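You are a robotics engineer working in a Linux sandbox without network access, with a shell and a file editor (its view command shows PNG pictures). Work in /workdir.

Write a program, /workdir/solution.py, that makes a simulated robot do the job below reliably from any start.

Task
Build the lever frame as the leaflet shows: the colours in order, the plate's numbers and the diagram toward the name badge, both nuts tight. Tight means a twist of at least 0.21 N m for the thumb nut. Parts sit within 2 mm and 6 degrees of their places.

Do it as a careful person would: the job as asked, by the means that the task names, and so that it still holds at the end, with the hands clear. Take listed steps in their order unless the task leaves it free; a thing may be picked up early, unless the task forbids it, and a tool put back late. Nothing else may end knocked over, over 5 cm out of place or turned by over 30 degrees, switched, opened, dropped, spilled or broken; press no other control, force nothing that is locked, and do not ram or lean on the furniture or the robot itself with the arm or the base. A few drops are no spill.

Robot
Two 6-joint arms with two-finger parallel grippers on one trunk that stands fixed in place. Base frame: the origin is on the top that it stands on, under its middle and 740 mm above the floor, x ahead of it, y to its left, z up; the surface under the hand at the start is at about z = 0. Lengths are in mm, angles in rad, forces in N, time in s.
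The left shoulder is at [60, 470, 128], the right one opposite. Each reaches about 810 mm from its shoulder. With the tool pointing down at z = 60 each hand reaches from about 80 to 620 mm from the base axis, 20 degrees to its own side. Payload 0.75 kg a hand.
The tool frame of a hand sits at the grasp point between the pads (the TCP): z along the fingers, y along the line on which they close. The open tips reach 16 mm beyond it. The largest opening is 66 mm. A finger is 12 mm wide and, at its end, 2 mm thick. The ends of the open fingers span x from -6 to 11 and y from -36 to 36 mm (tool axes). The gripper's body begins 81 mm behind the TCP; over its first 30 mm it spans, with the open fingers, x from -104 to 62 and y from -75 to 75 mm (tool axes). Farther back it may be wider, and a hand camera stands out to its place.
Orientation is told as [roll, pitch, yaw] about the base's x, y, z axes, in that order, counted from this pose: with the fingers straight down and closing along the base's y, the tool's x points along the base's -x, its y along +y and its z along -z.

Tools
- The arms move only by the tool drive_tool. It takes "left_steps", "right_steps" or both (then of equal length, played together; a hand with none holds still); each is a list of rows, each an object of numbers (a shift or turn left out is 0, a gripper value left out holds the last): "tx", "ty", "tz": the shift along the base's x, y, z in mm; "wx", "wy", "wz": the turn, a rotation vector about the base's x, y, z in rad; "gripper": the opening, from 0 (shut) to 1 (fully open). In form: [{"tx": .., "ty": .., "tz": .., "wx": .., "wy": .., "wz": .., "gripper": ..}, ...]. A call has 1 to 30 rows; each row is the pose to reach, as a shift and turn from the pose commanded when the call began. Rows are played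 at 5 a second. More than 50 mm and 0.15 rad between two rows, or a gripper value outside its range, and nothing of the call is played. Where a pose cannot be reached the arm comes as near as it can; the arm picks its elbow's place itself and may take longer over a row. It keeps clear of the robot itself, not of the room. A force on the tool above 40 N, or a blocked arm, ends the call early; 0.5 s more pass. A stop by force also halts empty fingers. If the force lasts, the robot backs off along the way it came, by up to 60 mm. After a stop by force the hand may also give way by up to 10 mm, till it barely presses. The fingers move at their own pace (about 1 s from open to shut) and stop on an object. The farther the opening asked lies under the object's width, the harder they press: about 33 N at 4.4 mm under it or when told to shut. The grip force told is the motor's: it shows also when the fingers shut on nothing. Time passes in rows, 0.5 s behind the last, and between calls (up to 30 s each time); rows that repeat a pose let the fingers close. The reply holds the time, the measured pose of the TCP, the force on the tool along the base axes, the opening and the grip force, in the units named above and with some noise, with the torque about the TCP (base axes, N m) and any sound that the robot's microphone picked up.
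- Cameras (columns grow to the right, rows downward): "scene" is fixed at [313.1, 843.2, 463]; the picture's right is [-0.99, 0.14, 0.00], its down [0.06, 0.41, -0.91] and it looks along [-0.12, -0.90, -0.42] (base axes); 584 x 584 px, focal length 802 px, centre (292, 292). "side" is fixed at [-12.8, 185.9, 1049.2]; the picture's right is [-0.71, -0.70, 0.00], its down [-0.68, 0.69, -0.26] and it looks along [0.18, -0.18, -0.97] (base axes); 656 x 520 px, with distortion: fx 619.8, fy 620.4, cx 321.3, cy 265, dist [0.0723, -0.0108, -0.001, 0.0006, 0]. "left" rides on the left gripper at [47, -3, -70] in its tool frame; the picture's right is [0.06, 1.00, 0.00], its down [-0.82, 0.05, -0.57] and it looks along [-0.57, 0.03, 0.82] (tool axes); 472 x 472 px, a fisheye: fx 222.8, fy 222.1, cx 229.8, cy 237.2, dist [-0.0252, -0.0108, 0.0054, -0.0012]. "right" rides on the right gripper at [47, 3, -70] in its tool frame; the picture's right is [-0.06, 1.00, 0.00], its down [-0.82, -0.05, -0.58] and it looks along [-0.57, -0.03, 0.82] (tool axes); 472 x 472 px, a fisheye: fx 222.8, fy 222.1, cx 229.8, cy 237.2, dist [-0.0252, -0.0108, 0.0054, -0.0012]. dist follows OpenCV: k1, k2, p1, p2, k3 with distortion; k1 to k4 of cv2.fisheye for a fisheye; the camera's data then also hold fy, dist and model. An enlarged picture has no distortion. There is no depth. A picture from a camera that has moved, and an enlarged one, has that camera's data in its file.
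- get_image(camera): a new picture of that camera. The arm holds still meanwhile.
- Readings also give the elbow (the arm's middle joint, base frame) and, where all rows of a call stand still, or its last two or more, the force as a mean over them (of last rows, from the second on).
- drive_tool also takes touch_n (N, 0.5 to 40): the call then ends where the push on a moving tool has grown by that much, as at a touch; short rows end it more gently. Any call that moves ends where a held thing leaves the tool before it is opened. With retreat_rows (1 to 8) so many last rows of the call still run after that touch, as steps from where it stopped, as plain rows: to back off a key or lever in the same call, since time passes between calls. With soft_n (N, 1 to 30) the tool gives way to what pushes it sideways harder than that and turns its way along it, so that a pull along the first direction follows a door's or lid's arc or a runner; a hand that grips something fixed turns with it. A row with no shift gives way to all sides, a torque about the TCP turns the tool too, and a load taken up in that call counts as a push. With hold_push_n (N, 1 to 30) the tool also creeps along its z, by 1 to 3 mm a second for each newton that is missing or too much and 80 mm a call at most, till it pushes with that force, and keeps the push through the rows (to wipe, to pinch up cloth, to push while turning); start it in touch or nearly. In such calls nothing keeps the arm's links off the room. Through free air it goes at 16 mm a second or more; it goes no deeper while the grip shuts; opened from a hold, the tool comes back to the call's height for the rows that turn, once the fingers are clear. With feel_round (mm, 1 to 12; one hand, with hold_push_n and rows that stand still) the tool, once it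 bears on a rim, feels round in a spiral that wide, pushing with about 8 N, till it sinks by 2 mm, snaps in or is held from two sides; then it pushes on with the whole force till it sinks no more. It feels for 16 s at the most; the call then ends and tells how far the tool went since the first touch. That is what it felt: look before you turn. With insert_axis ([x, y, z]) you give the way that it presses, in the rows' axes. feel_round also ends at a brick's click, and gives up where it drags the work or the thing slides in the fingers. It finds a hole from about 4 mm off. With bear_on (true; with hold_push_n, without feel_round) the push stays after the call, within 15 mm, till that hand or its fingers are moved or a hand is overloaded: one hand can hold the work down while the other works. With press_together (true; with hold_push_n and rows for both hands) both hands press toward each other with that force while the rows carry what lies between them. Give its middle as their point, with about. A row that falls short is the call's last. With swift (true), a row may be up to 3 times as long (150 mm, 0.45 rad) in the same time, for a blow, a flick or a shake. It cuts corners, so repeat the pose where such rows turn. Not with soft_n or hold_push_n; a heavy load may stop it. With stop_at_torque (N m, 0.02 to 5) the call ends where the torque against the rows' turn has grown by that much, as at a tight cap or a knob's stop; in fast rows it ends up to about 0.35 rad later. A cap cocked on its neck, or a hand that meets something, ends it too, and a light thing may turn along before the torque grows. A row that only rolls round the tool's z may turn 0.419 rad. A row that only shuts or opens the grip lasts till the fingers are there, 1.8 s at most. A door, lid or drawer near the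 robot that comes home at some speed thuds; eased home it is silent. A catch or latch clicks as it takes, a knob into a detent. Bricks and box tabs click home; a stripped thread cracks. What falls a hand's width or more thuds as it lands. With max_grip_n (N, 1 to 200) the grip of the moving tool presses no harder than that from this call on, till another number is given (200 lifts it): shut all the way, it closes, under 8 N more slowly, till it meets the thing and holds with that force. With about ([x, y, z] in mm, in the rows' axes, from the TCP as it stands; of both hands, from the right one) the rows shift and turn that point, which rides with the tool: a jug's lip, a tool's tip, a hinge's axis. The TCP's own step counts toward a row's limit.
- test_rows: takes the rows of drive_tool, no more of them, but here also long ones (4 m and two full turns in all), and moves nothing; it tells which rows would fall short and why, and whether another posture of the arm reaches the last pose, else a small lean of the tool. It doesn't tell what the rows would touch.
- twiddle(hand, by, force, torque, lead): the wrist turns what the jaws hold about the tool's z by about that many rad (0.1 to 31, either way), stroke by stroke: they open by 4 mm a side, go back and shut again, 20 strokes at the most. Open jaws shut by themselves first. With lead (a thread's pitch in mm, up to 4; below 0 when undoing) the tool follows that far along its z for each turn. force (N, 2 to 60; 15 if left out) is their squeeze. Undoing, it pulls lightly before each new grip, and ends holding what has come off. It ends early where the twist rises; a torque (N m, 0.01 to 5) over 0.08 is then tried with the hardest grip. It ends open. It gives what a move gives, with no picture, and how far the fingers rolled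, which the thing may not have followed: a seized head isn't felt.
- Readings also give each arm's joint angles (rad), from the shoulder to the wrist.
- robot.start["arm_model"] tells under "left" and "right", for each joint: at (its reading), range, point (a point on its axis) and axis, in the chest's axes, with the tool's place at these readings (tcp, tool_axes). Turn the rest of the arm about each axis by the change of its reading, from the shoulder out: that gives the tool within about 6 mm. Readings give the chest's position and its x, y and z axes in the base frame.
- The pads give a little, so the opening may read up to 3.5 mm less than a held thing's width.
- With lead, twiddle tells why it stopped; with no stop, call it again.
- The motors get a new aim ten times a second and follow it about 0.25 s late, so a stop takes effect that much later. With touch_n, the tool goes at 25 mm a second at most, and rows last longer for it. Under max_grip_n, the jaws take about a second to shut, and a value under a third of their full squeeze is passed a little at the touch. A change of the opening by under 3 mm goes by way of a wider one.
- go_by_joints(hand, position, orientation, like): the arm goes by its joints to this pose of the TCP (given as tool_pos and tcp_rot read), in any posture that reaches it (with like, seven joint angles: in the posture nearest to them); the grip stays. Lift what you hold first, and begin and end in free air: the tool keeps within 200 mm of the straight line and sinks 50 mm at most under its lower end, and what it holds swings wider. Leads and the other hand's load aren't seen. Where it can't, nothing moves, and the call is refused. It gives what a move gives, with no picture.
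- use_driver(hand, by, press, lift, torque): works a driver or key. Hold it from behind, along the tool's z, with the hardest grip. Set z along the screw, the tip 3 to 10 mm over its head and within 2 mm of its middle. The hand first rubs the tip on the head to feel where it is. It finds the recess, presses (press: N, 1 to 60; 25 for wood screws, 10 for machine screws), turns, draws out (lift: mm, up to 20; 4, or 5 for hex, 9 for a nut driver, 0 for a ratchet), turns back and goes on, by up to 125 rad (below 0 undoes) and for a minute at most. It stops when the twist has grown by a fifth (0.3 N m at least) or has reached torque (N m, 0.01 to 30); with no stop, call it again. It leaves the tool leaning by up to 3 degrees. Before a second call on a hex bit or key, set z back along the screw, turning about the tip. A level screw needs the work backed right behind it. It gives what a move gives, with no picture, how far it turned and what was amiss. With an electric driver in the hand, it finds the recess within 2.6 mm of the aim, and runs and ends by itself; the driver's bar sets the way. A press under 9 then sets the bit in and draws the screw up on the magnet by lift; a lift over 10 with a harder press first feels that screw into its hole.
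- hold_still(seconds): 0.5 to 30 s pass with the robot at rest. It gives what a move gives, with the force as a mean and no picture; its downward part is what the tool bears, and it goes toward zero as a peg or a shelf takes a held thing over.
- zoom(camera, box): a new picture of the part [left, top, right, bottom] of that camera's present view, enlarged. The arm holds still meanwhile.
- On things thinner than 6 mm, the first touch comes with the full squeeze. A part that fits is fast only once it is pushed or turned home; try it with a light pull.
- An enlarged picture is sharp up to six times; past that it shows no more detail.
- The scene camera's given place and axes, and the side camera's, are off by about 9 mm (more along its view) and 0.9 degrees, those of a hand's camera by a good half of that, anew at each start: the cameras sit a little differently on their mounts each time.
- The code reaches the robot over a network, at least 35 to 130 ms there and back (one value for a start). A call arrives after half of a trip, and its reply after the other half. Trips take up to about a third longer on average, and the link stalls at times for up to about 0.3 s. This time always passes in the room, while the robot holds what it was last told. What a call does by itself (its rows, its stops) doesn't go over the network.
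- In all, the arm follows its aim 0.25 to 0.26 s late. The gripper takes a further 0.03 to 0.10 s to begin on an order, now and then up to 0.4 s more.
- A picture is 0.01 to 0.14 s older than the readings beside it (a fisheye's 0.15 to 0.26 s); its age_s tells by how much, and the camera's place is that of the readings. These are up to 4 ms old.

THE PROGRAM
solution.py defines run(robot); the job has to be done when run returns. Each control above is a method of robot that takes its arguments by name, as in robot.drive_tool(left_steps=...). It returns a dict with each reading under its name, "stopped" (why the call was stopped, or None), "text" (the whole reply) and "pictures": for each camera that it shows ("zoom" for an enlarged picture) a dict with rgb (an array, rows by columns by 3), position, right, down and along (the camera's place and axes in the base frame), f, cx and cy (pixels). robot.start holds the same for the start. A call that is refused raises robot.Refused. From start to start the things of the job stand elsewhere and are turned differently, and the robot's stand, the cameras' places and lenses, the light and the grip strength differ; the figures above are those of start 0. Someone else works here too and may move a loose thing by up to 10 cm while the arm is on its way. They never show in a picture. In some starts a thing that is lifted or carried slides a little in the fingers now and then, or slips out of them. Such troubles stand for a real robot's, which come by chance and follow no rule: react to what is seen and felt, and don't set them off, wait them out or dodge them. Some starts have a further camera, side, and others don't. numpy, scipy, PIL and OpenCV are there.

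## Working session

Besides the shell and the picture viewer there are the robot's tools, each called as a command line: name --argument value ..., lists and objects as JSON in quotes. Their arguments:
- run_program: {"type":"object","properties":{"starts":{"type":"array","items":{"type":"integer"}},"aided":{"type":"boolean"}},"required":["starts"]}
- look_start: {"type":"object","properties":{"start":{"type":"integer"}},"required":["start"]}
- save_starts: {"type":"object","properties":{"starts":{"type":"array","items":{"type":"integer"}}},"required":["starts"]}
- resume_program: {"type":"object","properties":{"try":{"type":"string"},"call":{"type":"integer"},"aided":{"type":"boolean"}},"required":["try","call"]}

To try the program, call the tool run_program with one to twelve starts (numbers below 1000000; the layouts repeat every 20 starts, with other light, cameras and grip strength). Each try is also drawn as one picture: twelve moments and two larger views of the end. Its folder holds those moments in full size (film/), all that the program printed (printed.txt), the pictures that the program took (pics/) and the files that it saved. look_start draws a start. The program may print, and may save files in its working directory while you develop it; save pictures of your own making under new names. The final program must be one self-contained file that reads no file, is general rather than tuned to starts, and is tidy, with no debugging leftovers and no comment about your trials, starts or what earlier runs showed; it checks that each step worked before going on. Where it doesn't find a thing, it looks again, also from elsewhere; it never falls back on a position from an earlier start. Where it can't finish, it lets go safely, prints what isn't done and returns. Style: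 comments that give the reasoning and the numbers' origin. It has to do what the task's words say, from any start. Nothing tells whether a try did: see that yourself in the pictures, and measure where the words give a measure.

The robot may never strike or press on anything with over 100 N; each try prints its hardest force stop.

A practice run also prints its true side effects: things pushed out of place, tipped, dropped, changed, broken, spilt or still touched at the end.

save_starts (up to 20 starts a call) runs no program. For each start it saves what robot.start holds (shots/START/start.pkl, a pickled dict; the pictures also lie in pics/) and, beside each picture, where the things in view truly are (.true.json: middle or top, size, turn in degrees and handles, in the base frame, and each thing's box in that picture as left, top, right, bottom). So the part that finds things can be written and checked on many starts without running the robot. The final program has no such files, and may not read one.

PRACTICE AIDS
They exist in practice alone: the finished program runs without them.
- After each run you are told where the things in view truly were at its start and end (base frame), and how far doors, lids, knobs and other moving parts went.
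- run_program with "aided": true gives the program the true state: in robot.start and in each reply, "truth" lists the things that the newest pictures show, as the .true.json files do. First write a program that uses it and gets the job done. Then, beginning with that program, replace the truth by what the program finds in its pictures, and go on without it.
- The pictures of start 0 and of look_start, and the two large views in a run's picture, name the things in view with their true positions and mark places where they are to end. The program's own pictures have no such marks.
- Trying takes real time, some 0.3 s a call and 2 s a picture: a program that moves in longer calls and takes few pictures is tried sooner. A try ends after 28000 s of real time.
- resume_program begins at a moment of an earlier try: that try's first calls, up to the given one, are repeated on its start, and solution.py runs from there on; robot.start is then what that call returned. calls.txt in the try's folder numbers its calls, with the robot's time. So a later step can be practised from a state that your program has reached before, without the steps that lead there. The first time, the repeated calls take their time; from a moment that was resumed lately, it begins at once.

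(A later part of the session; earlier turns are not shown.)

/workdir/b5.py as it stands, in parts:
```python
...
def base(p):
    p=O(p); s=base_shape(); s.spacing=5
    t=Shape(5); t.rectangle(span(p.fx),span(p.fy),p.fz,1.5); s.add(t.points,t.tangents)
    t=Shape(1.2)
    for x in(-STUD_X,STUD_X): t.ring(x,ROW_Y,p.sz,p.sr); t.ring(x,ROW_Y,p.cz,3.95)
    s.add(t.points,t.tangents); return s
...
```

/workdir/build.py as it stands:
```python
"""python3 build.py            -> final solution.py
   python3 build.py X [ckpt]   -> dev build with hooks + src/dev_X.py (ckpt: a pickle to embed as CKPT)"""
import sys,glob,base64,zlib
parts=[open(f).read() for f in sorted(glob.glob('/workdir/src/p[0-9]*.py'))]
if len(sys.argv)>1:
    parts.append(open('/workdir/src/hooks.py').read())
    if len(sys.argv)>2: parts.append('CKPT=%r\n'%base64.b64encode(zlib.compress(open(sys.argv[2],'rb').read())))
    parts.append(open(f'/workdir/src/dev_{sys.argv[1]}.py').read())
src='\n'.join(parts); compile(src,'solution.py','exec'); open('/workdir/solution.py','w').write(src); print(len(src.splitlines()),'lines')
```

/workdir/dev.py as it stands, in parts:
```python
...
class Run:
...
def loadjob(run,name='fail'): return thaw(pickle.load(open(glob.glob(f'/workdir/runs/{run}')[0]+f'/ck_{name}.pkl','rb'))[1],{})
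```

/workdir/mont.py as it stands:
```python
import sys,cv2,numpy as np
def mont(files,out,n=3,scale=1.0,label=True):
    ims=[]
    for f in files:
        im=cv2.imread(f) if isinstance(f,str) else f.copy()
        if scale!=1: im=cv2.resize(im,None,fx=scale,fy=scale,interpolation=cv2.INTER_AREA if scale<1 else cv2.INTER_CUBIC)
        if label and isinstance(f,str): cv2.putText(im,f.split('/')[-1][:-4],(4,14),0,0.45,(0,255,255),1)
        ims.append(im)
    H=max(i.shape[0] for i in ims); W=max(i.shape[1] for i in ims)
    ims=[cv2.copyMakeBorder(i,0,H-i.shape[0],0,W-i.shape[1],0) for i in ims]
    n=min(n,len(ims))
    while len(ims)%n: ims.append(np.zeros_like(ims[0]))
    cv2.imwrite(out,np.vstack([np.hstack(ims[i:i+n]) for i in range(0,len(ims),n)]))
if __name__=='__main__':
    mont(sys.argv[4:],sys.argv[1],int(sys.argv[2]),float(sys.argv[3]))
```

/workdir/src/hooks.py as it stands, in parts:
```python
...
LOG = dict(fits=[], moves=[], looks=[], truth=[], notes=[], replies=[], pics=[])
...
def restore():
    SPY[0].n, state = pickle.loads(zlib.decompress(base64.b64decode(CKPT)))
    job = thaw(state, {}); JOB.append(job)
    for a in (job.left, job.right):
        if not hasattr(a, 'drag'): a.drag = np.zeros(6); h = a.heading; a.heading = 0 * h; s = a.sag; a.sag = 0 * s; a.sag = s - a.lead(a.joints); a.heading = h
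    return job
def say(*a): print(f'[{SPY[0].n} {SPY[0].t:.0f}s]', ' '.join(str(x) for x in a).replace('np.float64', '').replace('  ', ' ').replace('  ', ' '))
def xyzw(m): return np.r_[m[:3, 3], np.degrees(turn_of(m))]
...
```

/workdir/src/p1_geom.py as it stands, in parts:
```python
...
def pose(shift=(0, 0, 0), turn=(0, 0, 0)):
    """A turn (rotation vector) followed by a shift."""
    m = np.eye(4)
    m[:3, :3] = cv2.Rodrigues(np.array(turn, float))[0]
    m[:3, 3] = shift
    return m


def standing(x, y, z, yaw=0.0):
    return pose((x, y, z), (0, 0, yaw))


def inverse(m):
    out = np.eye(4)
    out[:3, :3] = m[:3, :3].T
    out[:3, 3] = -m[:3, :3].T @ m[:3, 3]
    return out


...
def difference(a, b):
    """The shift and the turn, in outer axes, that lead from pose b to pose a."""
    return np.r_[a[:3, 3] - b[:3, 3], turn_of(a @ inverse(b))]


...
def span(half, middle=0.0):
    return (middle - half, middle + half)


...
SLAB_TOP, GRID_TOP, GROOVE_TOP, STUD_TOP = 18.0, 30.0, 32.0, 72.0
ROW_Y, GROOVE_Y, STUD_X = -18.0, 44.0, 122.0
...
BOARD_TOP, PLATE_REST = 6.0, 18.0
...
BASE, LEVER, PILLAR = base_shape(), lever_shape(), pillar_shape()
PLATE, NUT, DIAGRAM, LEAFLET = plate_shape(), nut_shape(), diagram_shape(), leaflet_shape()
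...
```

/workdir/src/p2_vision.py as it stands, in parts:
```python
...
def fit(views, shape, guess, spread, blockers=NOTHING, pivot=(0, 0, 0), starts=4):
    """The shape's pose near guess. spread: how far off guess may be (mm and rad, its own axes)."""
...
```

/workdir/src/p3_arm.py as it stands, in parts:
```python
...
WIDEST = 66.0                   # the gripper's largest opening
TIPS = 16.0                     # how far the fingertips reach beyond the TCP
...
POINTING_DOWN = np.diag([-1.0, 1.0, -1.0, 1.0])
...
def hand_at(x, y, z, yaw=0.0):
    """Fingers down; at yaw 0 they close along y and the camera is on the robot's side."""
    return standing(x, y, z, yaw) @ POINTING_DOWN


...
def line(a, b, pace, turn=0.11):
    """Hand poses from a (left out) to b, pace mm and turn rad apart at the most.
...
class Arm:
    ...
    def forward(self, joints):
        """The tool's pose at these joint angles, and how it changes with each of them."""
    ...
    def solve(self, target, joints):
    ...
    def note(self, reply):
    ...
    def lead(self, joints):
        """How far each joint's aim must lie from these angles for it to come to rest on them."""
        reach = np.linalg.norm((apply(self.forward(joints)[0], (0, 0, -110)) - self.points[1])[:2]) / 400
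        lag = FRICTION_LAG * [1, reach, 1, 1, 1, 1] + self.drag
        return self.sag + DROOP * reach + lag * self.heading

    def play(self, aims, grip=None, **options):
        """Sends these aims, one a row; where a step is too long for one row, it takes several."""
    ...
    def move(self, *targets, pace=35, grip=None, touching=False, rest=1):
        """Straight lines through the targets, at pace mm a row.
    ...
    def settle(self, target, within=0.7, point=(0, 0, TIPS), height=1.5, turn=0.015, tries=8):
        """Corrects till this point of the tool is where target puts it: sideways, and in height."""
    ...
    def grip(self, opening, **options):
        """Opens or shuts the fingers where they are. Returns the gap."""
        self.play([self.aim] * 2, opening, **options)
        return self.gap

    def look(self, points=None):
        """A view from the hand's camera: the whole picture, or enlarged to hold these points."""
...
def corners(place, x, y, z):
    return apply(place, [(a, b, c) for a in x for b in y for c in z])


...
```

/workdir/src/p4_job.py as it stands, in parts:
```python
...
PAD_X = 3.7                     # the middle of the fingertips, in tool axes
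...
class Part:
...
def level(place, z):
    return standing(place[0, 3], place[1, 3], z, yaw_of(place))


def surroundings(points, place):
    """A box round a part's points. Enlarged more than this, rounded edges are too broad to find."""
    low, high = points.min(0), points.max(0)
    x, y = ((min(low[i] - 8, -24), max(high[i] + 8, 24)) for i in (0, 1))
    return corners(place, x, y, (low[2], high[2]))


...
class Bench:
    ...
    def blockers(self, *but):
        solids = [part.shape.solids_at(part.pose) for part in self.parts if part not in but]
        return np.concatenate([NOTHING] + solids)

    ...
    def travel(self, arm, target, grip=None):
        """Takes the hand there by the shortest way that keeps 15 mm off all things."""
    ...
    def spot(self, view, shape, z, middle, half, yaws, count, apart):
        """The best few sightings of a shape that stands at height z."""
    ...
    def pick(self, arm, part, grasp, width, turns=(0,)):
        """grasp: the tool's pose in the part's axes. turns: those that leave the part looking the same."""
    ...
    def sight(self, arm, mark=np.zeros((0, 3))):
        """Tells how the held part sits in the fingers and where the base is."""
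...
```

View /workdir/v/a.png

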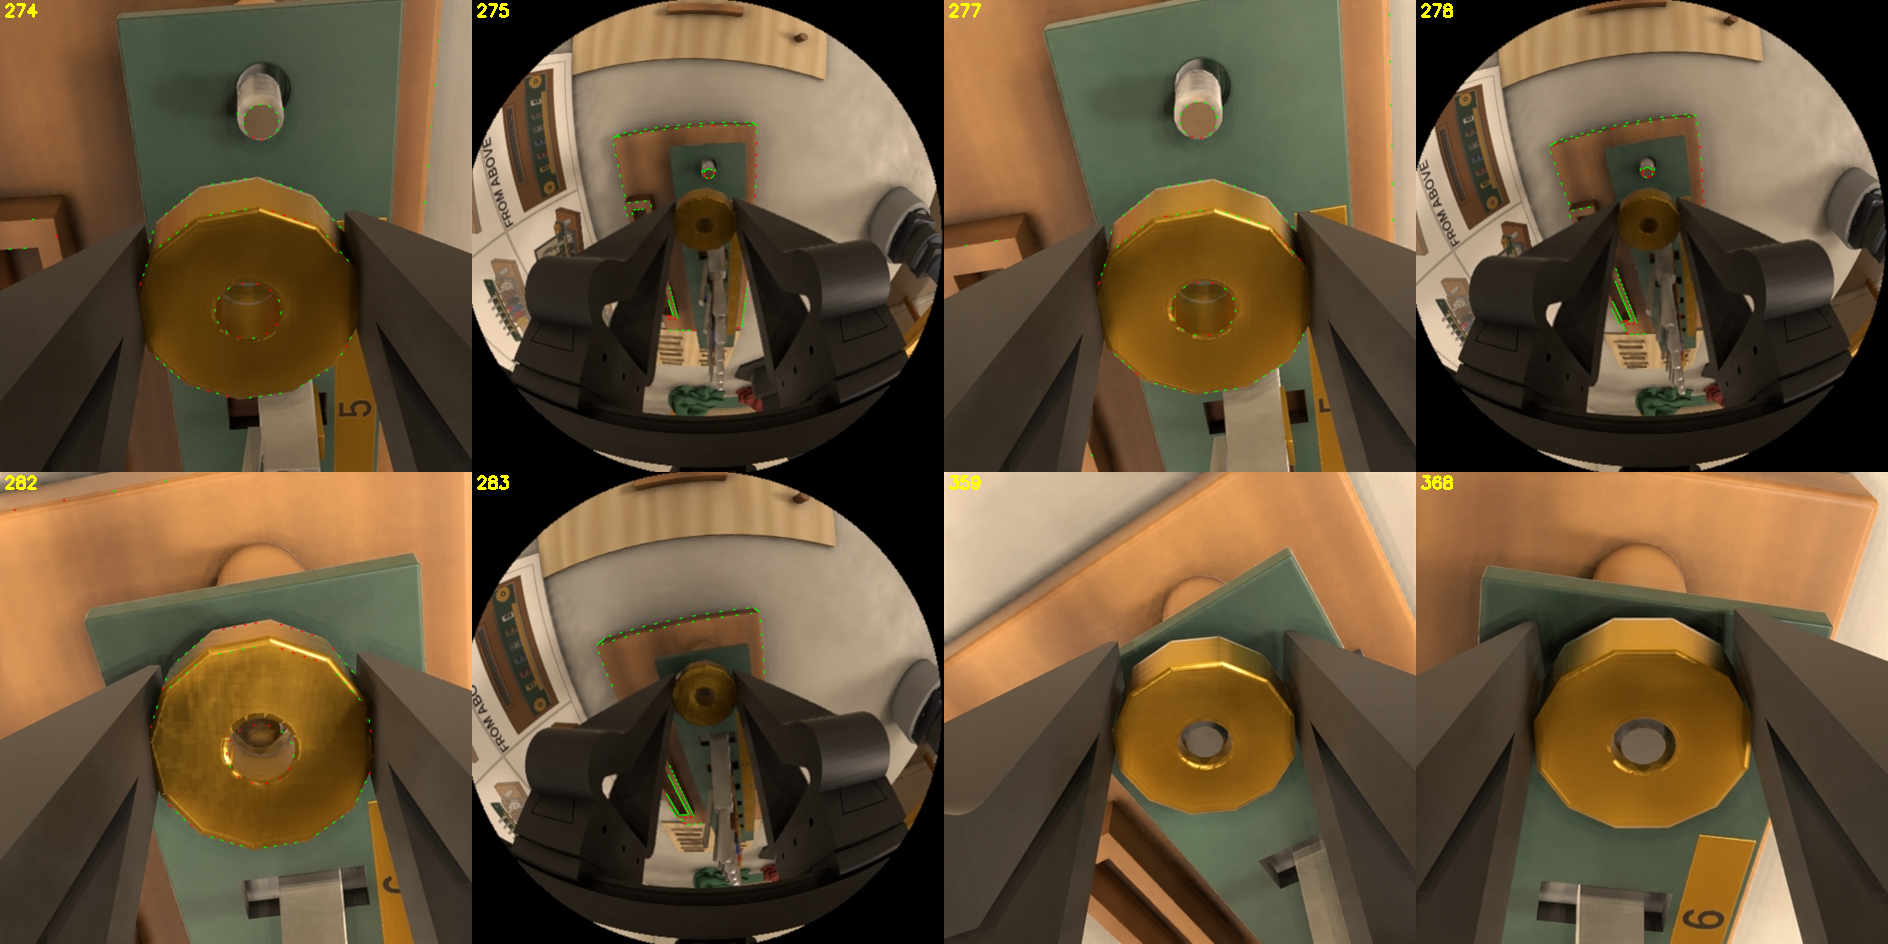

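```bash
cd /workdir && cat > src/dev_c.py <<'E'
def tr(name):
    return [(t['centre'], t['yaw']) for t in LOG['truth'][-1][1] if t['name'] == name][:1]
def roll(arm, angle, step=0.35, before=None, after=None, **opt):
    n = int(np.ceil(abs(angle) / step)); axis = arm.aim[:3, 2]
    rows = [dict(zip(('wx', 'wy', 'wz'), (axis * angle * (i + 1) / n).tolist())) for i in range(n)]
    if before is not None: rows.insert(0, dict(gripper=before / WIDEST))
    if after is not None: rows.append(dict(rows[-1], gripper=after / WIDEST))
    arm.note(arm.robot.drive_tool(**{arm.side + '_steps': rows}, **opt))
    arm.aim = arm.aim @ standing(0, 0, 0, angle)
    if arm.reply['stopped']: arm.aim = arm.read
    return arm.reply['stopped']
def experiment(robot):
    job = restore(); arm = job.right
    seat = standing(STUD_X, ROW_Y, 0, np.pi)
    def hand(): return np.round(xyzw(inverse(job.base.pose @ seat) @ arm.tool @ POINTING_DOWN), 1)
    arm.grip(40); say(hand(), arm.reply['right_ft_force'])
    arm.move(job.base.pose @ seat @ hand_at(0, 0, 100), pace=12); say(hand())
    v = arm.look(); f = fit([v], BASE, level(job.base.pose, 0), [2, 2, 1, .003, .003, .02], job.blockers(job.base)); say(f.support, xyzw(inverse(job.base.pose) @ f.pose)); job.base.pose = f.pose
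    T = job.base.pose @ seat @ hand_at(0, 0, 65 + TIPS, np.radians(12))
    arm.move(T, pace=5); arm.settle(T, 0.6); say('settled', hand(), arm.reply['right_ft_force'])
    arm.heading = np.zeros(6); arm.play([arm.forward(arm.goal + arm.lead(arm.goal))[0]] * 2); say('neutral', hand(), arm.reply['right_ft_force'])
    for k in range(2):
        roll(arm, np.radians(40), .35); say(hand(), arm.reply['right_ft_torque'][2]); roll(arm, -np.radians(40), .35); say(hand(), arm.reply['right_ft_torque'][2], arm.reply['right_ft_force'])
    arm.grip(0); say('grip', hand(), arm.gap, arm.reply['right_ft_force'])
    for k in range(16):
        roll(arm, np.radians(2.5)); say(k, hand(), 'lag', np.round(np.degrees(difference(arm.aim, arm.read)[5]), 1), arm.gap, arm.reply['right_ft_torque'][2], arm.reply['right_ft_force'], [l for l in arm.reply['text'].splitlines() if 'sound' in l or 'crack' in l])
        if k % 2: arm.look(surroundings(NUT.hull, job.base.pose @ seat @ pose((0, 0, 62)))); say('   ', tr('thumb nut'), tr('lever frame base'))
    arm.grip(40); arm.look(); say('   ', tr('thumb nut'), tr('lever frame base'))
E
python3 build.py c runs/021_start17/ck_snug.pkl
```

```text
1299 lines
```

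resume_program --try "021_start17" --call 369 --aided true

```text
start 17: the program ran to its end; ended at 629 s after 1 calls; force stops 0; side effects: none; picture: runs/022_start17/film.png
truly, at the start (base frame, mm): lever frame base middle [275.0, 68.0, 36.0], turned -84.0 degrees; yellow signal lever middle [323.0, 330.0, 67.0], turned -90.0 degrees; red signal lever middle [237.0, 386.0, 67.0], turned -90.0 degrees; blue signal lever middle [323.0, 274.0, 67.0], turned -90.0 degrees; black signal lever middle [237.0, 330.0, 67.0], turned -90.0 degrees; brown signal lever middle [323.0, 386.0, 67.0], turned -90.0 degrees; white signal lever middle [237.0, 274.0, 67.0], turned -90.0 degrees; slotted plate middle [276.0, -288.0, 21.0], turned -90.0 degrees; spacer pillar middle [195.0, -173.0, 23.0], turned -90.0 degrees; spacer pillar middle [195.0, -223.0, 23.0], turned -90.0 degrees; track diagram middle [366.0, -287.0, 60.0], turned -90.0 degrees; thumb nut middle [199.0, -328.0, 13.0], turned 90.0 degrees; thumb nut middle [199.0, -393.0, 13.0], turned 90.0 degrees; lever frame leaflet middle [489.0, 49.0, 133.0], turned -90.0 degrees; lever board middle [280.0, 330.0, 7.0], turned -90.0 degrees; fittings board middle [280.0, -288.0, 10.0], turned -90.0 degrees
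truly, at the end (base frame, mm): lever frame base middle [275.0, 68.0, 36.0], turned -84.0 degrees; yellow signal lever middle [249.0, 141.0, 79.0], turned -84.0 degrees; red signal lever middle [253.0, 111.0, 79.0], turned -84.0 degrees; blue signal lever middle [256.0, 82.0, 79.0], turned -84.0 degrees; black signal lever middle [259.0, 52.0, 79.0], turned -84.0 degrees; brown signal lever middle [261.0, 22.0, 79.0], turned -84.0 degrees; white signal lever middle [265.0, -8.0, 79.0], turned -84.0 degrees; slotted plate middle [256.0, 66.0, 55.0], turned -84.0 degrees; spacer pillar middle [244.0, 188.0, 35.0], turned 137.0 degrees; track diagram middle [365.0, -287.0, 60.0], turned -90.0 degrees; thumb nut middle [234.0, -197.0, 15.0], turned 146.0 degrees; thumb nut middle [199.0, -393.0, 13.0], turned 90.0 degrees; fittings board middle [280.0, -288.0, 10.0], turned -90.0 degrees; lever board middle [280.0, 331.0, 7.0], turned -90.0 degrees; lever frame leaflet middle [489.0, 48.0, 133.0], turned -90.0 degrees; lineside hut middle [322.0, -346.0, -217.0], turned -90.0 degrees
Traceback (most recent call last):
  File "solution.py", line 1287, in experiment
    arm.grip(40); say(hand(), arm.reply['right_ft_force'])
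    ~~~~~~~~^^^^
  File "solution.py", line 767, in grip
    self.play([self.aim] * 2, opening, **options)
    ~~~~~~~~~^^^^^^^^^^^^^^^^^^^^^^^^^^^^^^^^^^^^
  File "solution.py", line 709, in play
    raise Trouble(f"the {self.side} arm stopped: {self.reply['stopped'] or 'it fell short'}")
<run_path>.Trouble: the right arm stopped: it fell short
calls 370 time 629.0 real 2
```

View /workdir/runs/022_start17/film.png

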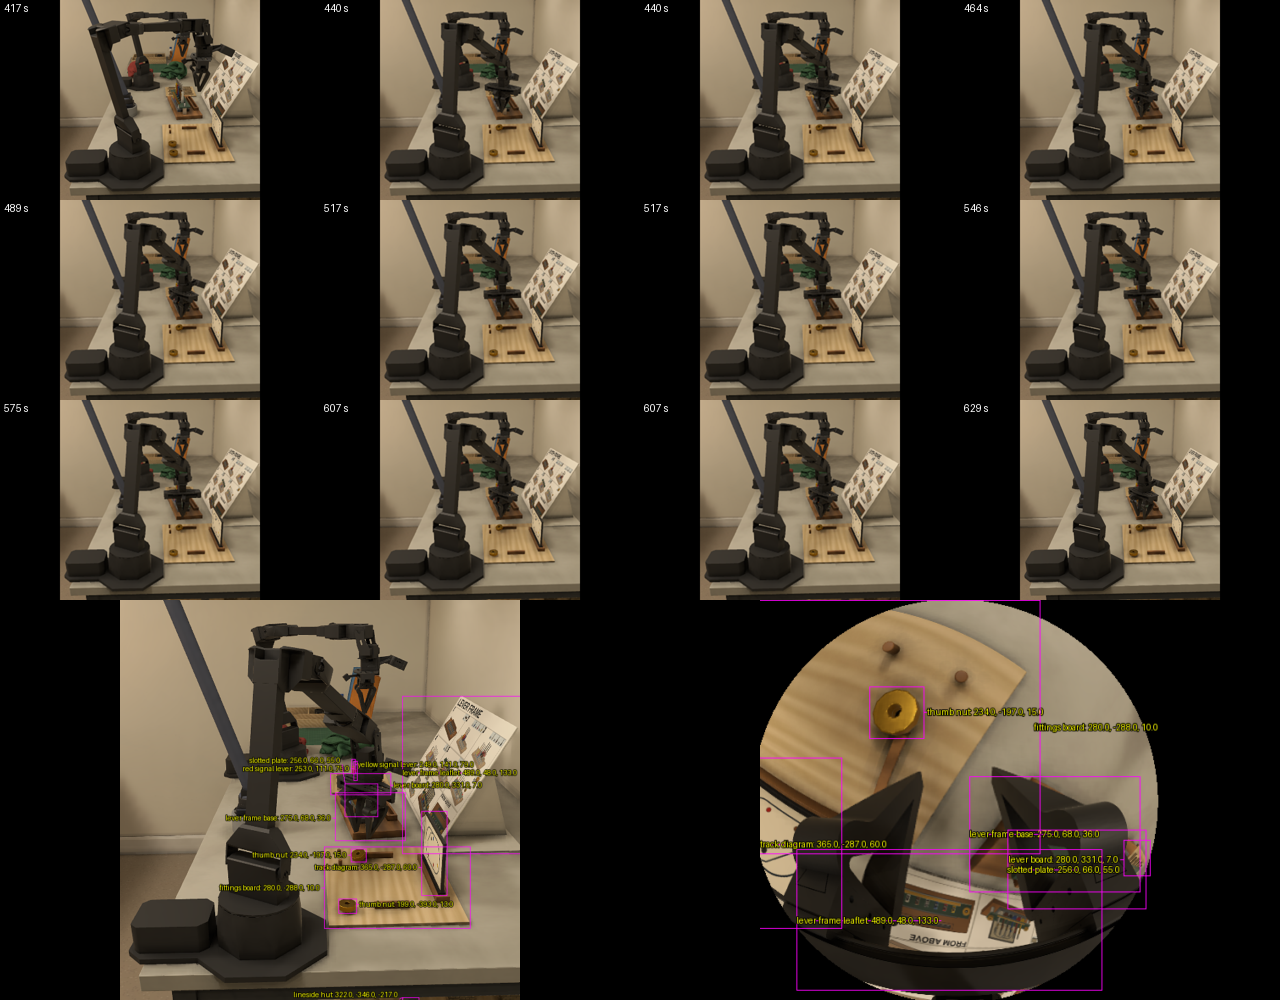

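```bash
cd /workdir && sed -n '255,290p' runs/022_start17/calls.txt | cut -c1-100 | paste - <(sed -n '255,290p' runs/021_start17/calls.txt | cut -c1-100); ls runs/022_start17 runs/022_start17/film
```

```text
255 408.4 s get_image	255 408.4 s get_image
256 409.8 s drive_tool	256 409.8 s drive_tool
257 412.2 s drive_tool	257 412.2 s drive_tool
258 416.6 s drive_tool	258 416.6 s drive_tool
259 417.8 s hold_still	259 417.8 s hold_still
260 419.2 s drive_tool	260 419.2 s drive_tool
261 419.3 s get_image	261 419.3 s get_image
262 421.9 s drive_tool	262 421.9 s drive_tool
263 422.0 s zoom	263 422.0 s zoom
264 423.5 s drive_tool	264 423.5 s drive_tool
265 424.6 s drive_tool	265 424.6 s drive_tool
266 425.6 s drive_tool	266 425.6 s drive_tool
267 426.6 s drive_tool	267 426.6 s drive_tool
268 427.6 s drive_tool	268 427.6 s drive_tool
269 428.7 s drive_tool	269 428.7 s drive_tool
270 430.1 s drive_tool	270 430.1 s drive_tool
271 431.3 s drive_tool	271 431.3 s drive_tool
272 432.4 s drive_tool	272 432.4 s drive_tool
273 436.0 s drive_tool	273 437.1 s drive_tool
274 436.1 s zoom	274 437.2 s zoom
275 436.2 s get_image	275 437.4 s get_image
276 437.6 s drive_tool	276 438.8 s drive_tool
277 437.8 s zoom	277 438.9 s zoom
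278 437.9 s get_image	278 439.0 s get_image
279 439.9 s drive_tool	279 441.0 s drive_tool
280 440.9 s drive_tool	280 442.1 s drive_tool
281 444.6 s drive_tool	281 445.7 s drive_tool
282 444.7 s zoom	282 445.8 s zoom
283 444.9 s get_image	283 446.0 s get_image
284 446.2 s hold_still	284 447.3 s hold_still
285 447.5 s drive_tool	285 448.5 s drive_tool
286 449.1 s drive_tool	286 450.4 s drive_tool
287 450.4 s drive_tool	287 451.6 s drive_tool
288 451.4 s drive_tool	288 452.7 s drive_tool
289 452.4 s drive_tool	289 453.7 s drive_tool
290 453.5 s drive_tool	290 454.7 s drive_tool
runs/022_start17:
calls.txt
ck_fail.pkl
film
film.png
log.pkl
printed.txt
solution.py

runs/022_start17/film:
00_417s.png
01_440s.png
02_440s.png
03_464s.png
04_489s.png
05_517s.png
06_517s.png
07_546s.png
08_575s.png
09_607s.png
10_607s.png
11_629s.png
```

```bash
cd /workdir && cat > src/dev_c.py <<'E'
def tr(name):
    return [(t['centre'], t['yaw'], t['tilt']) for t in LOG['truth'][-1][1] if t['name'] == name][:1]
def twist(arm, target, grip=None, then=None, step=0.14, **opt):
    arm.heading = np.zeros(6); joints = arm.goal; aims = []
    for p in line(arm.forward(joints + arm.offsets)[0], target, 5, step):
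        joints = arm.solve(p, joints + arm.offsets) - arm.offsets; aims.append(arm.forward(joints + arm.lead(joints))[0])
    arm.goal = joints
    rows = [dict(zip(("tx", "ty", "tz", "wx", "wy", "wz"), difference(a, arm.aim).tolist())) for a in aims]
    if grip is not None: rows.insert(0, dict(gripper=grip / WIDEST))
    if then is not None: rows.append(dict(rows[-1], gripper=then / WIDEST))
    arm.note(arm.robot.drive_tool(**{arm.side + '_steps': rows}, **opt)); arm.aim = aims[-1]
    if arm.reply['stopped']: arm.aim = arm.read; arm.goal = arm.joints
    return arm.reply['stopped']
def experiment(robot):
    job = restore(); arm = job.right; job.parts = [p for p in job.parts if p not in job.nuts]
    job.travel(arm, hand_at(245, -290, 195)); S = job.spot(arm.look(), NUT, BOARD_TOP, (290, -285), (150, 150), [0, 10, 20], 2, 20)
    job.nuts = [Part('nut', NUT, level(f.pose, BOARD_TOP)) for f in S]; job.parts += job.nuts; nut = max(job.nuts, key=lambda p: p.pose[1, 3])
    job.pick(arm, nut, hand_at(PAD_X, 0, TIPS + 4), 29, np.arange(12) * np.pi / 6)
    seat = standing(STUD_X, ROW_Y, 0, np.pi)
    def at(z, x=0, yaw=0): return job.base.pose @ seat @ standing(x, 0, z, np.radians(yaw)) @ inverse(nut.held)
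    def off(): return np.round(xyzw(inverse(job.base.pose @ seat) @ arm.tool @ nut.held), 1)
    def hand(): return np.round(xyzw(inverse(job.base.pose @ seat) @ arm.tool @ inverse(hand_at(3.2, 0, TIPS))), 1)
    def H(yaw, z=64): return job.base.pose @ seat @ standing(0, 0, z, np.radians(yaw)) @ hand_at(3.2, 0, TIPS)
    def mark(): return corners(job.base.pose @ seat, span(8), span(8), (58, 72))
    def peek(): arm.look(surroundings(NUT.hull, job.base.pose @ seat @ pose((0, 0, 62)))); say('   ', tr('thumb nut'), tr('lever frame base'))
    job.travel(arm, at(STUD_TOP + 30, 10)); job.sight(arm, mark()); arm.move(at(STUD_TOP + 18, 10), pace=10); job.sight(arm, mark())
    arm.move(at(STUD_TOP + 3), pace=5)
    arm.settle(at(STUD_TOP + 3), .5, nut.held[:3, 3]); say('over', off(), xyzw(nut.held))
    arm.move(at(STUD_TOP - 8), touching=True, pace=1); say('on', off(), arm.reply['right_ft_force']); peek()
    arm.grip(37); arm.load = None; peek()
    arm.move(H(30), pace=5); arm.settle(H(30), 0.6); say(hand())
    for k in range(50):
        twist(arm, H(30), 37 if k else None, 0); t0 = arm.reply['right_ft_torque']; g = arm.gap; h0 = hand()
        st = twist(arm, H(-30), stop_at_torque=0.12)
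        say(k, g, h0[:3], hand()[[0, 1, 2, 5]], t0[2], arm.reply['right_ft_torque'][2], arm.reply['right_ft_force'], st)
        if k % 6 == 0 or st: peek()
        if st: break
    y = hand()[5]; twist(arm, H(y)); say('back', hand(), arm.reply['right_ft_torque'][2], arm.reply['right_ft_force'])
    twist(arm, H(20), 37); peek(); say(hand()); arm.grip(0)
    for k in range(20):
        twist(arm, H(20 - 2.5 * k)); say(k, hand(), 'lag', np.round(hand()[5] - 20 + 2.5 * k, 1), arm.gap, arm.reply['right_ft_torque'][2], arm.reply['right_ft_force'], [l for l in arm.reply['text'].splitlines() if 'sound' in l or 'crack' in l])
        if k % 2: peek()
    arm.grip(40); peek()
E
python3 build.py c runs/018_start17/ck_plate.pkl
```

```text
1314 lines
```

resume_program --try "018_start17" --call 259 --aided true

```text
start 17: the program ran to its end; ended at 699 s after 156 calls; force stops 0; side effects: none; picture: runs/023_start17/film.png
truly, at the start (base frame, mm): lever frame base middle [275.0, 68.0, 36.0], turned -84.0 degrees; yellow signal lever middle [323.0, 330.0, 67.0], turned -90.0 degrees; red signal lever middle [237.0, 386.0, 67.0], turned -90.0 degrees; blue signal lever middle [323.0, 274.0, 67.0], turned -90.0 degrees; black signal lever middle [237.0, 330.0, 67.0], turned -90.0 degrees; brown signal lever middle [323.0, 386.0, 67.0], turned -90.0 degrees; white signal lever middle [237.0, 274.0, 67.0], turned -90.0 degrees; slotted plate middle [276.0, -288.0, 21.0], turned -90.0 degrees; spacer pillar middle [195.0, -173.0, 23.0], turned -90.0 degrees; spacer pillar middle [195.0, -223.0, 23.0], turned -90.0 degrees; track diagram middle [366.0, -287.0, 60.0], turned -90.0 degrees; thumb nut middle [199.0, -328.0, 13.0], turned 90.0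 degrees; thumb nut middle [199.0, -393.0, 13.0], turned 90.0 degrees; lever frame leaflet middle [489.0, 49.0, 133.0], turned -90.0 degrees; lever board middle [280.0, 330.0, 7.0], turned -90.0 degrees; fittings board middle [280.0, -288.0, 10.0], turned -90.0 degrees
truly, at the end (base frame, mm): lever frame base middle [273.0, 65.0, 36.0], turned -85.0 degrees; yellow signal lever middle [249.0, 139.0, 79.0], turned -85.0 degrees; red signal lever middle [252.0, 108.0, 79.0], turned -85.0 degrees; blue signal lever middle [254.0, 79.0, 79.0], turned -85.0 degrees; black signal lever middle [257.0, 49.0, 79.0], turned -85.0 degrees; brown signal lever middle [259.0, 19.0, 79.0], turned -85.0 degrees; white signal lever middle [262.0, -11.0, 79.0], turned -85.0 degrees; slotted plate middle [255.0, 63.0, 55.0], turned -85.0 degrees; spacer pillar middle [244.0, 185.0, 35.0], turned 136.0 degrees; spacer pillar middle [266.0, -58.0, 35.0], turned 4.0 degrees; track diagram middle [365.0, -287.0, 60.0], turned -90.0 degrees; thumb nut middle [266.0, -58.0, 64.0], turned 87.0 degrees; thumb nut middle [199.0, -393.0, 13.0], turned 90.0 degrees; lever board middle [280.0, 331.0, 7.0], turned -90.0 degrees; lever frame leaflet middle [489.0, 48.0, 133.0], turned -90.0 degrees; fittings board middle [280.0, -288.0, 10.0], turned -90.0 degrees
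.5 27.1 0.03 [-1.5, -2.8, 0.6] []
[385 680s] 1 [ 3.3 1.2 66.7 -0.8 -0.5 20.4] lag 2.9 27.1 0.24 [-1.8, -1.8, 1.4] []
[386 680s]  [([269.0, -55.0, 64.0], 95.0, 0)] [([274.0, 68.0, 36.0], -84.0, 0)]
[387 681s] 2 [ 3.5 1.2 66.7 -0.9 -0.4 18.5] lag 3.5 27.3 0.27 [-1.4, -1.2, 0.9] []
[388 682s] 3 [ 3.6 1.2 66.7 -1.1 -0.5 16.3] lag 3.8 27.3 0.3 [-1.3, -0.8, 1.9] []
[389 682s]  [([269.0, -55.0, 64.0], 92.0, 0)] [([274.0, 68.0, 36.0], -84.0, 0)]
[390 683s] 4 [ 3.8 1.1 66.7 -1.2 -0.5 14.2] lag 4.2 27.4 0.4 [-0.3, 0.4, -0.3] []
[391 684s] 5 [ 4.3 1.2 66.7 -1.1 -0.7 11.8] lag 4.3 27.3 0.41 [0.5, -0.5, -0.6] []
[392 684s]  [([269.0, -55.0, 64.0], 89.0, 0)] [([274.0, 68.0, 36.0], -84.0, 0)]
[393 684s] 6 [ 4.4 1.1 66.7 -1.2 -0.7 9.3] lag 4.3 27.5 0.42 [0.7, 2.3, 1.4] []
[394 685s] 7 [ 4.7 1. 66.7 -1.1 -0.8 6.8] lag 4.3 27.8 0.42 [1.2, 1.5, 0.2] []
[395 685s]  [([269.0, -55.0, 64.0], 89.0, 0)] [([274.0, 68.0, 36.0], -84.0, 0)]
[396 686s] 8 [ 4.8 0.9 66.9 -1.2 -0.9 4.1] lag 4.1 28.4 0.37 [2.0, 2.2, -0.1] []
[397 687s] 9 [ 5.3 0.7 66.9 -1.3 -1. 1.8] lag 4.3 28.6 0.38 [0.7, 2.7, -1.2] []
[398 687s]  [([269.0, -55.0, 64.0], 88.0, 0)] [([274.0, 68.0, 36.0], -84.0, 0)]
[399 688s] 10 [ 5.7 1. 67.2 -1.2 -1. -1.1] lag 3.9 28.7 0.38 [0.1, 2.0, -0.7] []
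[400 689s] 11 [ 5.9 1. 67.3 -1.4 -1.1 -3.4] lag 4.1 28.4 0.39 [1.0, 3.5, -0.2] []
[401 689s]  [([268.0, -55.0, 64.0], 87.0, 0)] [([274.0, 68.0, 36.0], -85.0, 0)]
[402 690s] 12 [ 6.2 1.3 67.4 -1.4 -1. -6. ] lag 4.0 28.6 0.31 [0.5, 4.4, 0.0] []
[403 691s] 13 [ 7.1 1.6 67.9 -1.3 -1.2 -10.3] lag 2.2 27.9 0.07 [0.2, 3.9, -0.4] []
[404 691s]  [([266.0, -56.0, 64.0], 87.0, 0)] [([273.0, 67.0, 36.0], -85.0, 0)]
[405 692s] 14 [ 6.3 1.3 70.7 -1.4 -0.9 -13.4] lag 1.6 0.0 0.02 [0.0, -0.4, -0.3] []
[406 693s] 15 [ 7.8 -0. 70.8 -1.2 -1.8 -16.9] lag 0.6 0.0 0.01 [1.7, 4.3, 5.5] []
[407 693s]  [([266.0, -58.0, 64.0], 87.0, 0)] [([273.0, 65.0, 36.0], -85.0, 0)]
[408 694s] 16 [ 7.6 -0.2 70.9 -1. -2. -19.6] lag 0.4 0.0 -0.01 [1.8, 4.1, 3.7] []
[409 695s] 17 [ 7.3 -0.3 70.7 -0.9 -2.1 -22.3] lag 0.2 0.0 -0.01 [0.9, 4.2, 3.4] []
[410 695s]  [([266.0, -58.0, 64.0], 87.0, 0)] [([273.0, 65.0, 36.0], -85.0, 0)]
[411 696s] 18 [ 7.2 -0.6 70.7 -1. -2. -24.9] lag 0.1 0.0 0.03 [0.2, 1.1, 1.7] []
[412 697s] 19 [ 7.2 -0.9 70.6 -1.1 -2. -27.2] lag 0.3 0.0 0.01 [0.7, 3.1, 4.8] []
[413 697s]  [([266.0, -58.0, 64.0], 87.0, 0)] [([273.0, 65.0, 36.0], -85.0, 0)]
[415 699s]  [([266.0, -58.0, 64.0], 87.0, 0)] [([273.0, 65.0, 36.0], -85.0, 0)]
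calls 415 time 698.9 real 650
```

```bash
cd /workdir && cat runs/023_start17/printed.txt | cut -c1-150 | head -60
```

```text
[263 422s] check nut 0.86 [ 0.4 1.5 0.7 -0.1 -0.1 14.3]
[273 433s] gap 27.8 23.8 [-0.4 0.2 -0.5 0.1 0.6 0.1]
[278 440s] sight 0.82 [ 0.7 0.1 -3.1 0.8 -1.8 -7.5] base 0.82 [ 0.1 -0.3 1.1 -0. 0. 0. ]
[281 441s] sight 0.83 [ 0.1 0. -0.1 0.3 -0.1 0.3] base 0.83 [ 0.1 0.3 -0.3 0. -0.1 -0.1]
[285 446s] over [-0. 0.4 74.4 0. -0.4 0.4] [ 3.04 0.1 23.68 -10.97 177.05 -1.89]
[286 449s] on [ 1. -0. 65.5 -0.5 -0.2 0.4] [2.0, 2.0, 0.4]
[287 449s]  [([269.0, -55.0, 73.0], 171.0, 2)] [([275.0, 68.0, 36.0], -84.0, 0)]
[289 451s]  [([269.0, -55.0, 72.0], 169.0, 0)] [([275.0, 68.0, 36.0], -84.0, 0)]
[295 458s] [-0.2 0.3 64.7 -0. 0. 30.1]
[297 461s] 0 29.1 [-0.2 -0.4 65.3] [ 0.4 0.2 66.9 -29.6] 0.01 0.02 [-2.0, -2.0, 0.6] None
[298 461s]  [([269.0, -55.0, 74.0], 109.0, 0)] [([275.0, 68.0, 36.0], -84.0, 0)]
[300 467s] 1 27.3 [ 1.2 -0.1 66.9] [ 1.1 -0.1 66.7 -29.5] 0.0 0.04 [0.5, 2.8, 0.9] None
[302 473s] 2 28.8 [ 0.1 -0.6 67. ] [ -0.1 0.7 66.9 -29.6] -0.05 0.05 [-1.4, -0.9, 0.2] None
[304 479s] 3 29.0 [-0.2 -1. 67.3] [ -0.2 0.3 67.1 -29.7] -0.02 0.04 [-1.2, -2.9, -0.3] None
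[306 484s] 4 26.9 [-0.6 -0.9 67.2] [ -0.6 0.7 67.1 -29.7] -0.05 -0.01 [0.4, -0.6, 0.7] None
[308 490s] 5 29.0 [-0.3 -1.1 66.5] [ -0.5 0.9 66.4 -29.4] -0.04 0.03 [-1.8, -3.2, -0.3] None
[310 496s] 6 28.9 [-0.4 -0.9 67.2] [ -0.5 0.8 67.1 -29.4] -0.04 0.03 [-0.6, -1.0, 0.3] None
[311 496s]  [([269.0, -55.0, 71.0], 105.0, 0)] [([275.0, 68.0, 36.0], -84.0, 0)]
[313 502s] 7 26.7 [ 0.2 -0.6 67.2] [ 0.2 0.4 67.1 -29.5] -0.04 0.05 [0.2, -0.7, -0.7] None
[315 508s] 8 28.7 [-0.3 -0.7 66.9] [ -0.2 0.6 66.6 -29.5] -0.04 0.03 [-1.2, -1.2, 0.0] None
[317 513s] 9 28.7 [ 0.3 -0.4 66.5] [ 0.3 0.3 66.5 -29.5] -0.01 0.02 [0.5, 0.0, -0.1] None
[319 519s] 10 27.0 [-0.2 -0.8 66.2] [ 0.1 0.8 65.8 -29.5] -0.01 0.04 [0.2, -0.3, -0.3] None
[321 525s] 11 28.5 [-0.4 -0.5 66.4] [ -0.2 0.8 66.1 -29.6] 0.01 0.05 [-1.7, -2.6, 0.5] None
[323 531s] 12 28.7 [ 0.2 -0.4 66.8] [ 0.1 0.6 66.5 -29.6] 0.0 0.02 [0.3, 1.0, -0.6] None
[324 531s]  [([269.0, -55.0, 69.0], 100.0, 0)] [([275.0, 68.0, 36.0], -84.0, 0)]
[326 537s] 13 26.9 [-1. -0.7 66.8] [ -0.7 1.1 66.4 -29.4] -0.02 0.06 [-1.7, -1.7, 1.1] None
[328 542s] 14 28.9 [-0.7 -0.6 66.7] [ -0.5 0.9 66.2 -29.3] 0.0 0.04 [-1.4, -1.4, 0.8] None
[330 548s] 15 28.9 [ 0.1 -0.4 66.9] [ -0.1 0.6 66.8 -29.3] -0.02 0.03 [-1.9, -2.0, -0.1] None
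[332 554s] 16 27.1 [-0.7 -0.8 66.9] [ -0.6 1.2 66.8 -29.5] 0.0 0.04 [-0.6, -1.4, -0.3] None
[334 560s] 17 29.0 [-0.4 -0.5 66.7] [ -0.2 0.9 66.5 -29.6] -0.04 0.04 [-1.6, -1.7, -0.4] None
[336 566s] 18 28.5 [ 0.2 -0.3 66.3] [ 0.1 0.6 66.3 -29.5] -0.03 0.08 [-1.0, -0.4, -1.2] None
[337 566s]  [([269.0, -55.0, 68.0], 101.0, 0)] [([275.0, 68.0, 36.0], -84.0, 0)]
[339 572s] 19 27.1 [-0.2 -0.6 66. ] [ -0.2 0.9 66. -29.4] 0.01 0.02 [-1.5, -2.9, -0.1] None
[341 578s] 20 28.8 [-0.3 -0.5 66.1] [ -0.3 0.7 66. -29.5] -0.01 0.05 [-0.2, -2.0, 0.1] None
[343 583s] 21 28.8 [ 0. -0.2 65.9] [ -0.1 0.7 65.6 -29.4] 0.02 0.06 [-0.2, -1.4, -0.6] None
[345 589s] 22 27.0 [-0.4 -0.6 65.6] [ -0.5 1.1 65.5 -29.6] -0.01 0.03 [-0.7, -1.2, -0.2] None
[347 595s] 23 28.7 [-0.8 -0.6 65.4] [ -0.5 1.4 65.2 -29.5] 0.03 0.02 [-0.8, -2.2, 0.4] None
[349 601s] 24 28.7 [-1.2 -1. 66.1] [ -1.2 1.6 66. -29.6] -0.01 0.05 [-1.0, -3.1, -0.6] None
[350 601s]  [([269.0, -55.0, 67.0], 102.0, 0)] [([275.0, 68.0, 36.0], -84.0, 0)]
[352 606s] 25 27.1 [-0.5 -0.8 66.2] [ -0.9 1.3 65.9 -29.7] -0.02 0.04 [-0.5, -1.8, 1.4] None
[354 612s] 26 28.7 [-0.2 -0.3 66.1] [ -0. 1. 66. -29.5] -0.05 0.06 [-0.3, -1.6, 1.2] None
[356 618s] 27 28.7 [-0.2 -0.3 66.1] [ 0. 0.8 66. -29.6] -0.04 0.01 [0.4, -1.6, 0.1] None
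[358 624s] 28 26.8 [-0.3 -0.6 65.7] [ -0.3 1.1 66. -29.4] 0.02 0.01 [-0.7, -3.1, -0.8] None
[360 629s] 29 28.6 [-0.6 -0.7 66.2] [ -0.4 1. 66. -29.4] 0.01 0.01 [-1.2, -2.1, 0.7] None
[362 635s] 30 28.4 [ 0.2 -0.3 66.3] [ 0.1 0.8 66.1 -29.4] 0.02 0.06 [-1.3, -1.1, -0.1] None
[363 635s]  [([269.0, -55.0, 66.0], 99.0, 0)] [([274.0, 68.0, 36.0], -84.0, 0)]
[365 641s] 31 26.8 [ 0.1 -0.3 67.3] [ -0.2 0.8 66.9 -29.2] -0.02 0.03 [-0.7, -1.2, 1.7] None
[367 646s] 32 28.8 [-0.4 -0.5 67.2] [ -0.6 0.9 66.8 -29.4] 0.01 0.07 [-1.8, -3.5, -0.6] None
[369 652s] 33 28.5 [ 0.5 0.1 66.7] [ 0.5 0.7 66.8 -29.5] -0.04 0.04 [-0.2, -2.0, 0.1] None
[371 658s] 34 26.9 [-0. -0.2 66.3] [ 0. 1. 66.3 -29.4] 0.01 0.02 [-1.8, -2.9, -1.0] None
[373 664s] 35 28.6 [-0.1 0.2 67. ] [ 0.1 0.9 67. -29.6] 0.0 0.02 [-0.9, -2.1, 0.3] None
[375 670s] 36 28.9 [-0.2 -0.3 66.9] [ -0.3 1.4 66.8 -29. ] -0.01 0.13 [-1.1, -2.8, -0.2] None
[376 670s]  [([269.0, -55.0, 64.0], 106.0, 0)] [([274.0, 68.0, 36.0], -84.0, 0)]
[378 674s] 37 27.1 [-0.7 -0.5 66.9] [-0.9 -0.3 66.9 21.4] 0.04 -0.25 [-1.0, -0.7, -0.4] stopped in row 3 (right hand): the torque grew by the amount a
[379 674s]  [([268.0, -55.0, 64.0], 94.0, 0)] [([274.0, 68.0, 36.0], -84.0, 0)]
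[380 676s] back [-0.9 -0.3 66.8 -0.2 0.1 21.8] -0.08 [-3.7, -5.5, 6.5]
[382 677s]  [([269.0, -55.0, 64.0], 95.0, 0)] [([274.0, 68.0, 36.0], -84.0, 0)]
[382 677s] [ 1. -2.9 67.5 -1.2 -0.6 21.2]
[384 679s] 0 [ 3. 1.2 66.7 -0.8 -0.4 21.5] lag 1.5 27.1 0.03 [-1.5, -2.8, 0.6] []
[385 680s] 1 [ 3.3 1.2 66.7 -0.8 -0.5 20.4] lag 2.9 27.1 0.24 [-1.8, -1.8, 1.4] []
```

```bash
cd /workdir && cat > t22.py <<'E'
from dev import *
r=Run('023_start17')
for m in r.moves[-4:]:
    job=loadjob('018_start17','plate'); a=job.right
    print(m['n'],np.round(m['sag']*1000,1),m['heading'],np.round(difference(a.forward(m['aim'])[0],a.forward(m['joints'])[0]),3))
a.sag=m['sag']; a.heading*=0; print('lead',np.round(a.lead(m['goal'])*1000,1),difference(a.forward(m['goal']+a.lead(m['goal']))[0],a.forward(m['goal'])[0]))
for n,name,k,o in r.replies:
    if 374<=n<=384: print(n,o['right_tool_pos'],o['right_tcp_rot'],o['right_ft_force'],o['right_ft_torque'],o['right_finger_gap'])
E
python3 t22.py; grep -l "commanded pose" runs/*/printed.txt; grep -h -o "stopped in row.*" runs/*/printed.txt | sort | uniq -c
```

```text
292 [  2.4  28.8   2.4  -5.  -19.4  10. ] [ 1.  1. -1.  1. -1. -1.] [ 0.85  5.63  1.84  0.02 -0.01 -0.  ]
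293 [  1.9  28.5   3.4  -5.1 -20.    9.9] [ 1.  1. -1.  1. -1. -1.] [ 1.06  4.9   1.34  0.02 -0.01 -0.  ]
294 [  1.5  28.8   1.   -4.7 -16.8   9.7] [-1.  1.  1.  1. -1. -1.] [ 1.68  1.81  0.04  0.01 -0.01 -0.01]
295 [  1.5  29.3   1.3  -5.1 -18.1  11. ] [-1. -1.  1.  1. -1. -1.] [ 2.36  3.04  9.04  0.03 -0.02 -0.01]
lead [  1.5 -11.5   1.3  -5.1 -18.1  11. ] [ 1.83  3.31  5.13  0.02 -0.02 -0.01]
374 [268.3, -51.4, 83.3] [-0.016, 0.023, 2.213] [0.2, 0.1, 4.2] [-0.19, 0.12, -0.01] 28.9
375 [269.8, -51.3, 83.2] [-0.028, -0.005, 1.187] [-1.1, -2.8, -0.2] [0.0, -0.09, 0.13] 28.9
377 [268.6, -51.8, 83.3] [-0.014, 0.024, 2.216] [0.5, -1.4, -0.5] [0.0, 0.11, 0.04] 27.1
378 [268.8, -51.8, 83.3] [-0.017, 0.021, 2.067] [-1.0, -0.7, -0.4] [0.11, -0.03, -0.25] 27.2
380 [268.8, -51.8, 83.2] [-0.021, 0.021, 2.074] [-3.7, -5.5, 6.5] [-0.29, 0.26, -0.08] 27.0
381 [270.8, -48.2, 83.6] [-0.04, 0.012, 2.063] [0.0, 0.3, 0.1] [-0.08, 0.02, -0.03] 37.1
383 [266.7, -48.2, 83.1] [-0.033, 0.014, 2.068] [-2.3, -2.6, 0.1] [-0.17, 0.08, 0.02] 27.1
384 [266.7, -48.2, 83.1] [-0.033, 0.014, 2.068] [-1.5, -2.8, 0.6] [-0.2, 0.09, 0.03] 27.1
runs/016_start12/printed.txt
runs/021_start17/printed.txt
runs/023_start17/printed.txt
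      1 stopped in row 16 (right hand): the arm was blocked (hand on the other arm); the commanded pose is now the measured one
      3 stopped in row 3 (right hand): the torque grew by the amount asked; the commanded pose is now the measured one
```

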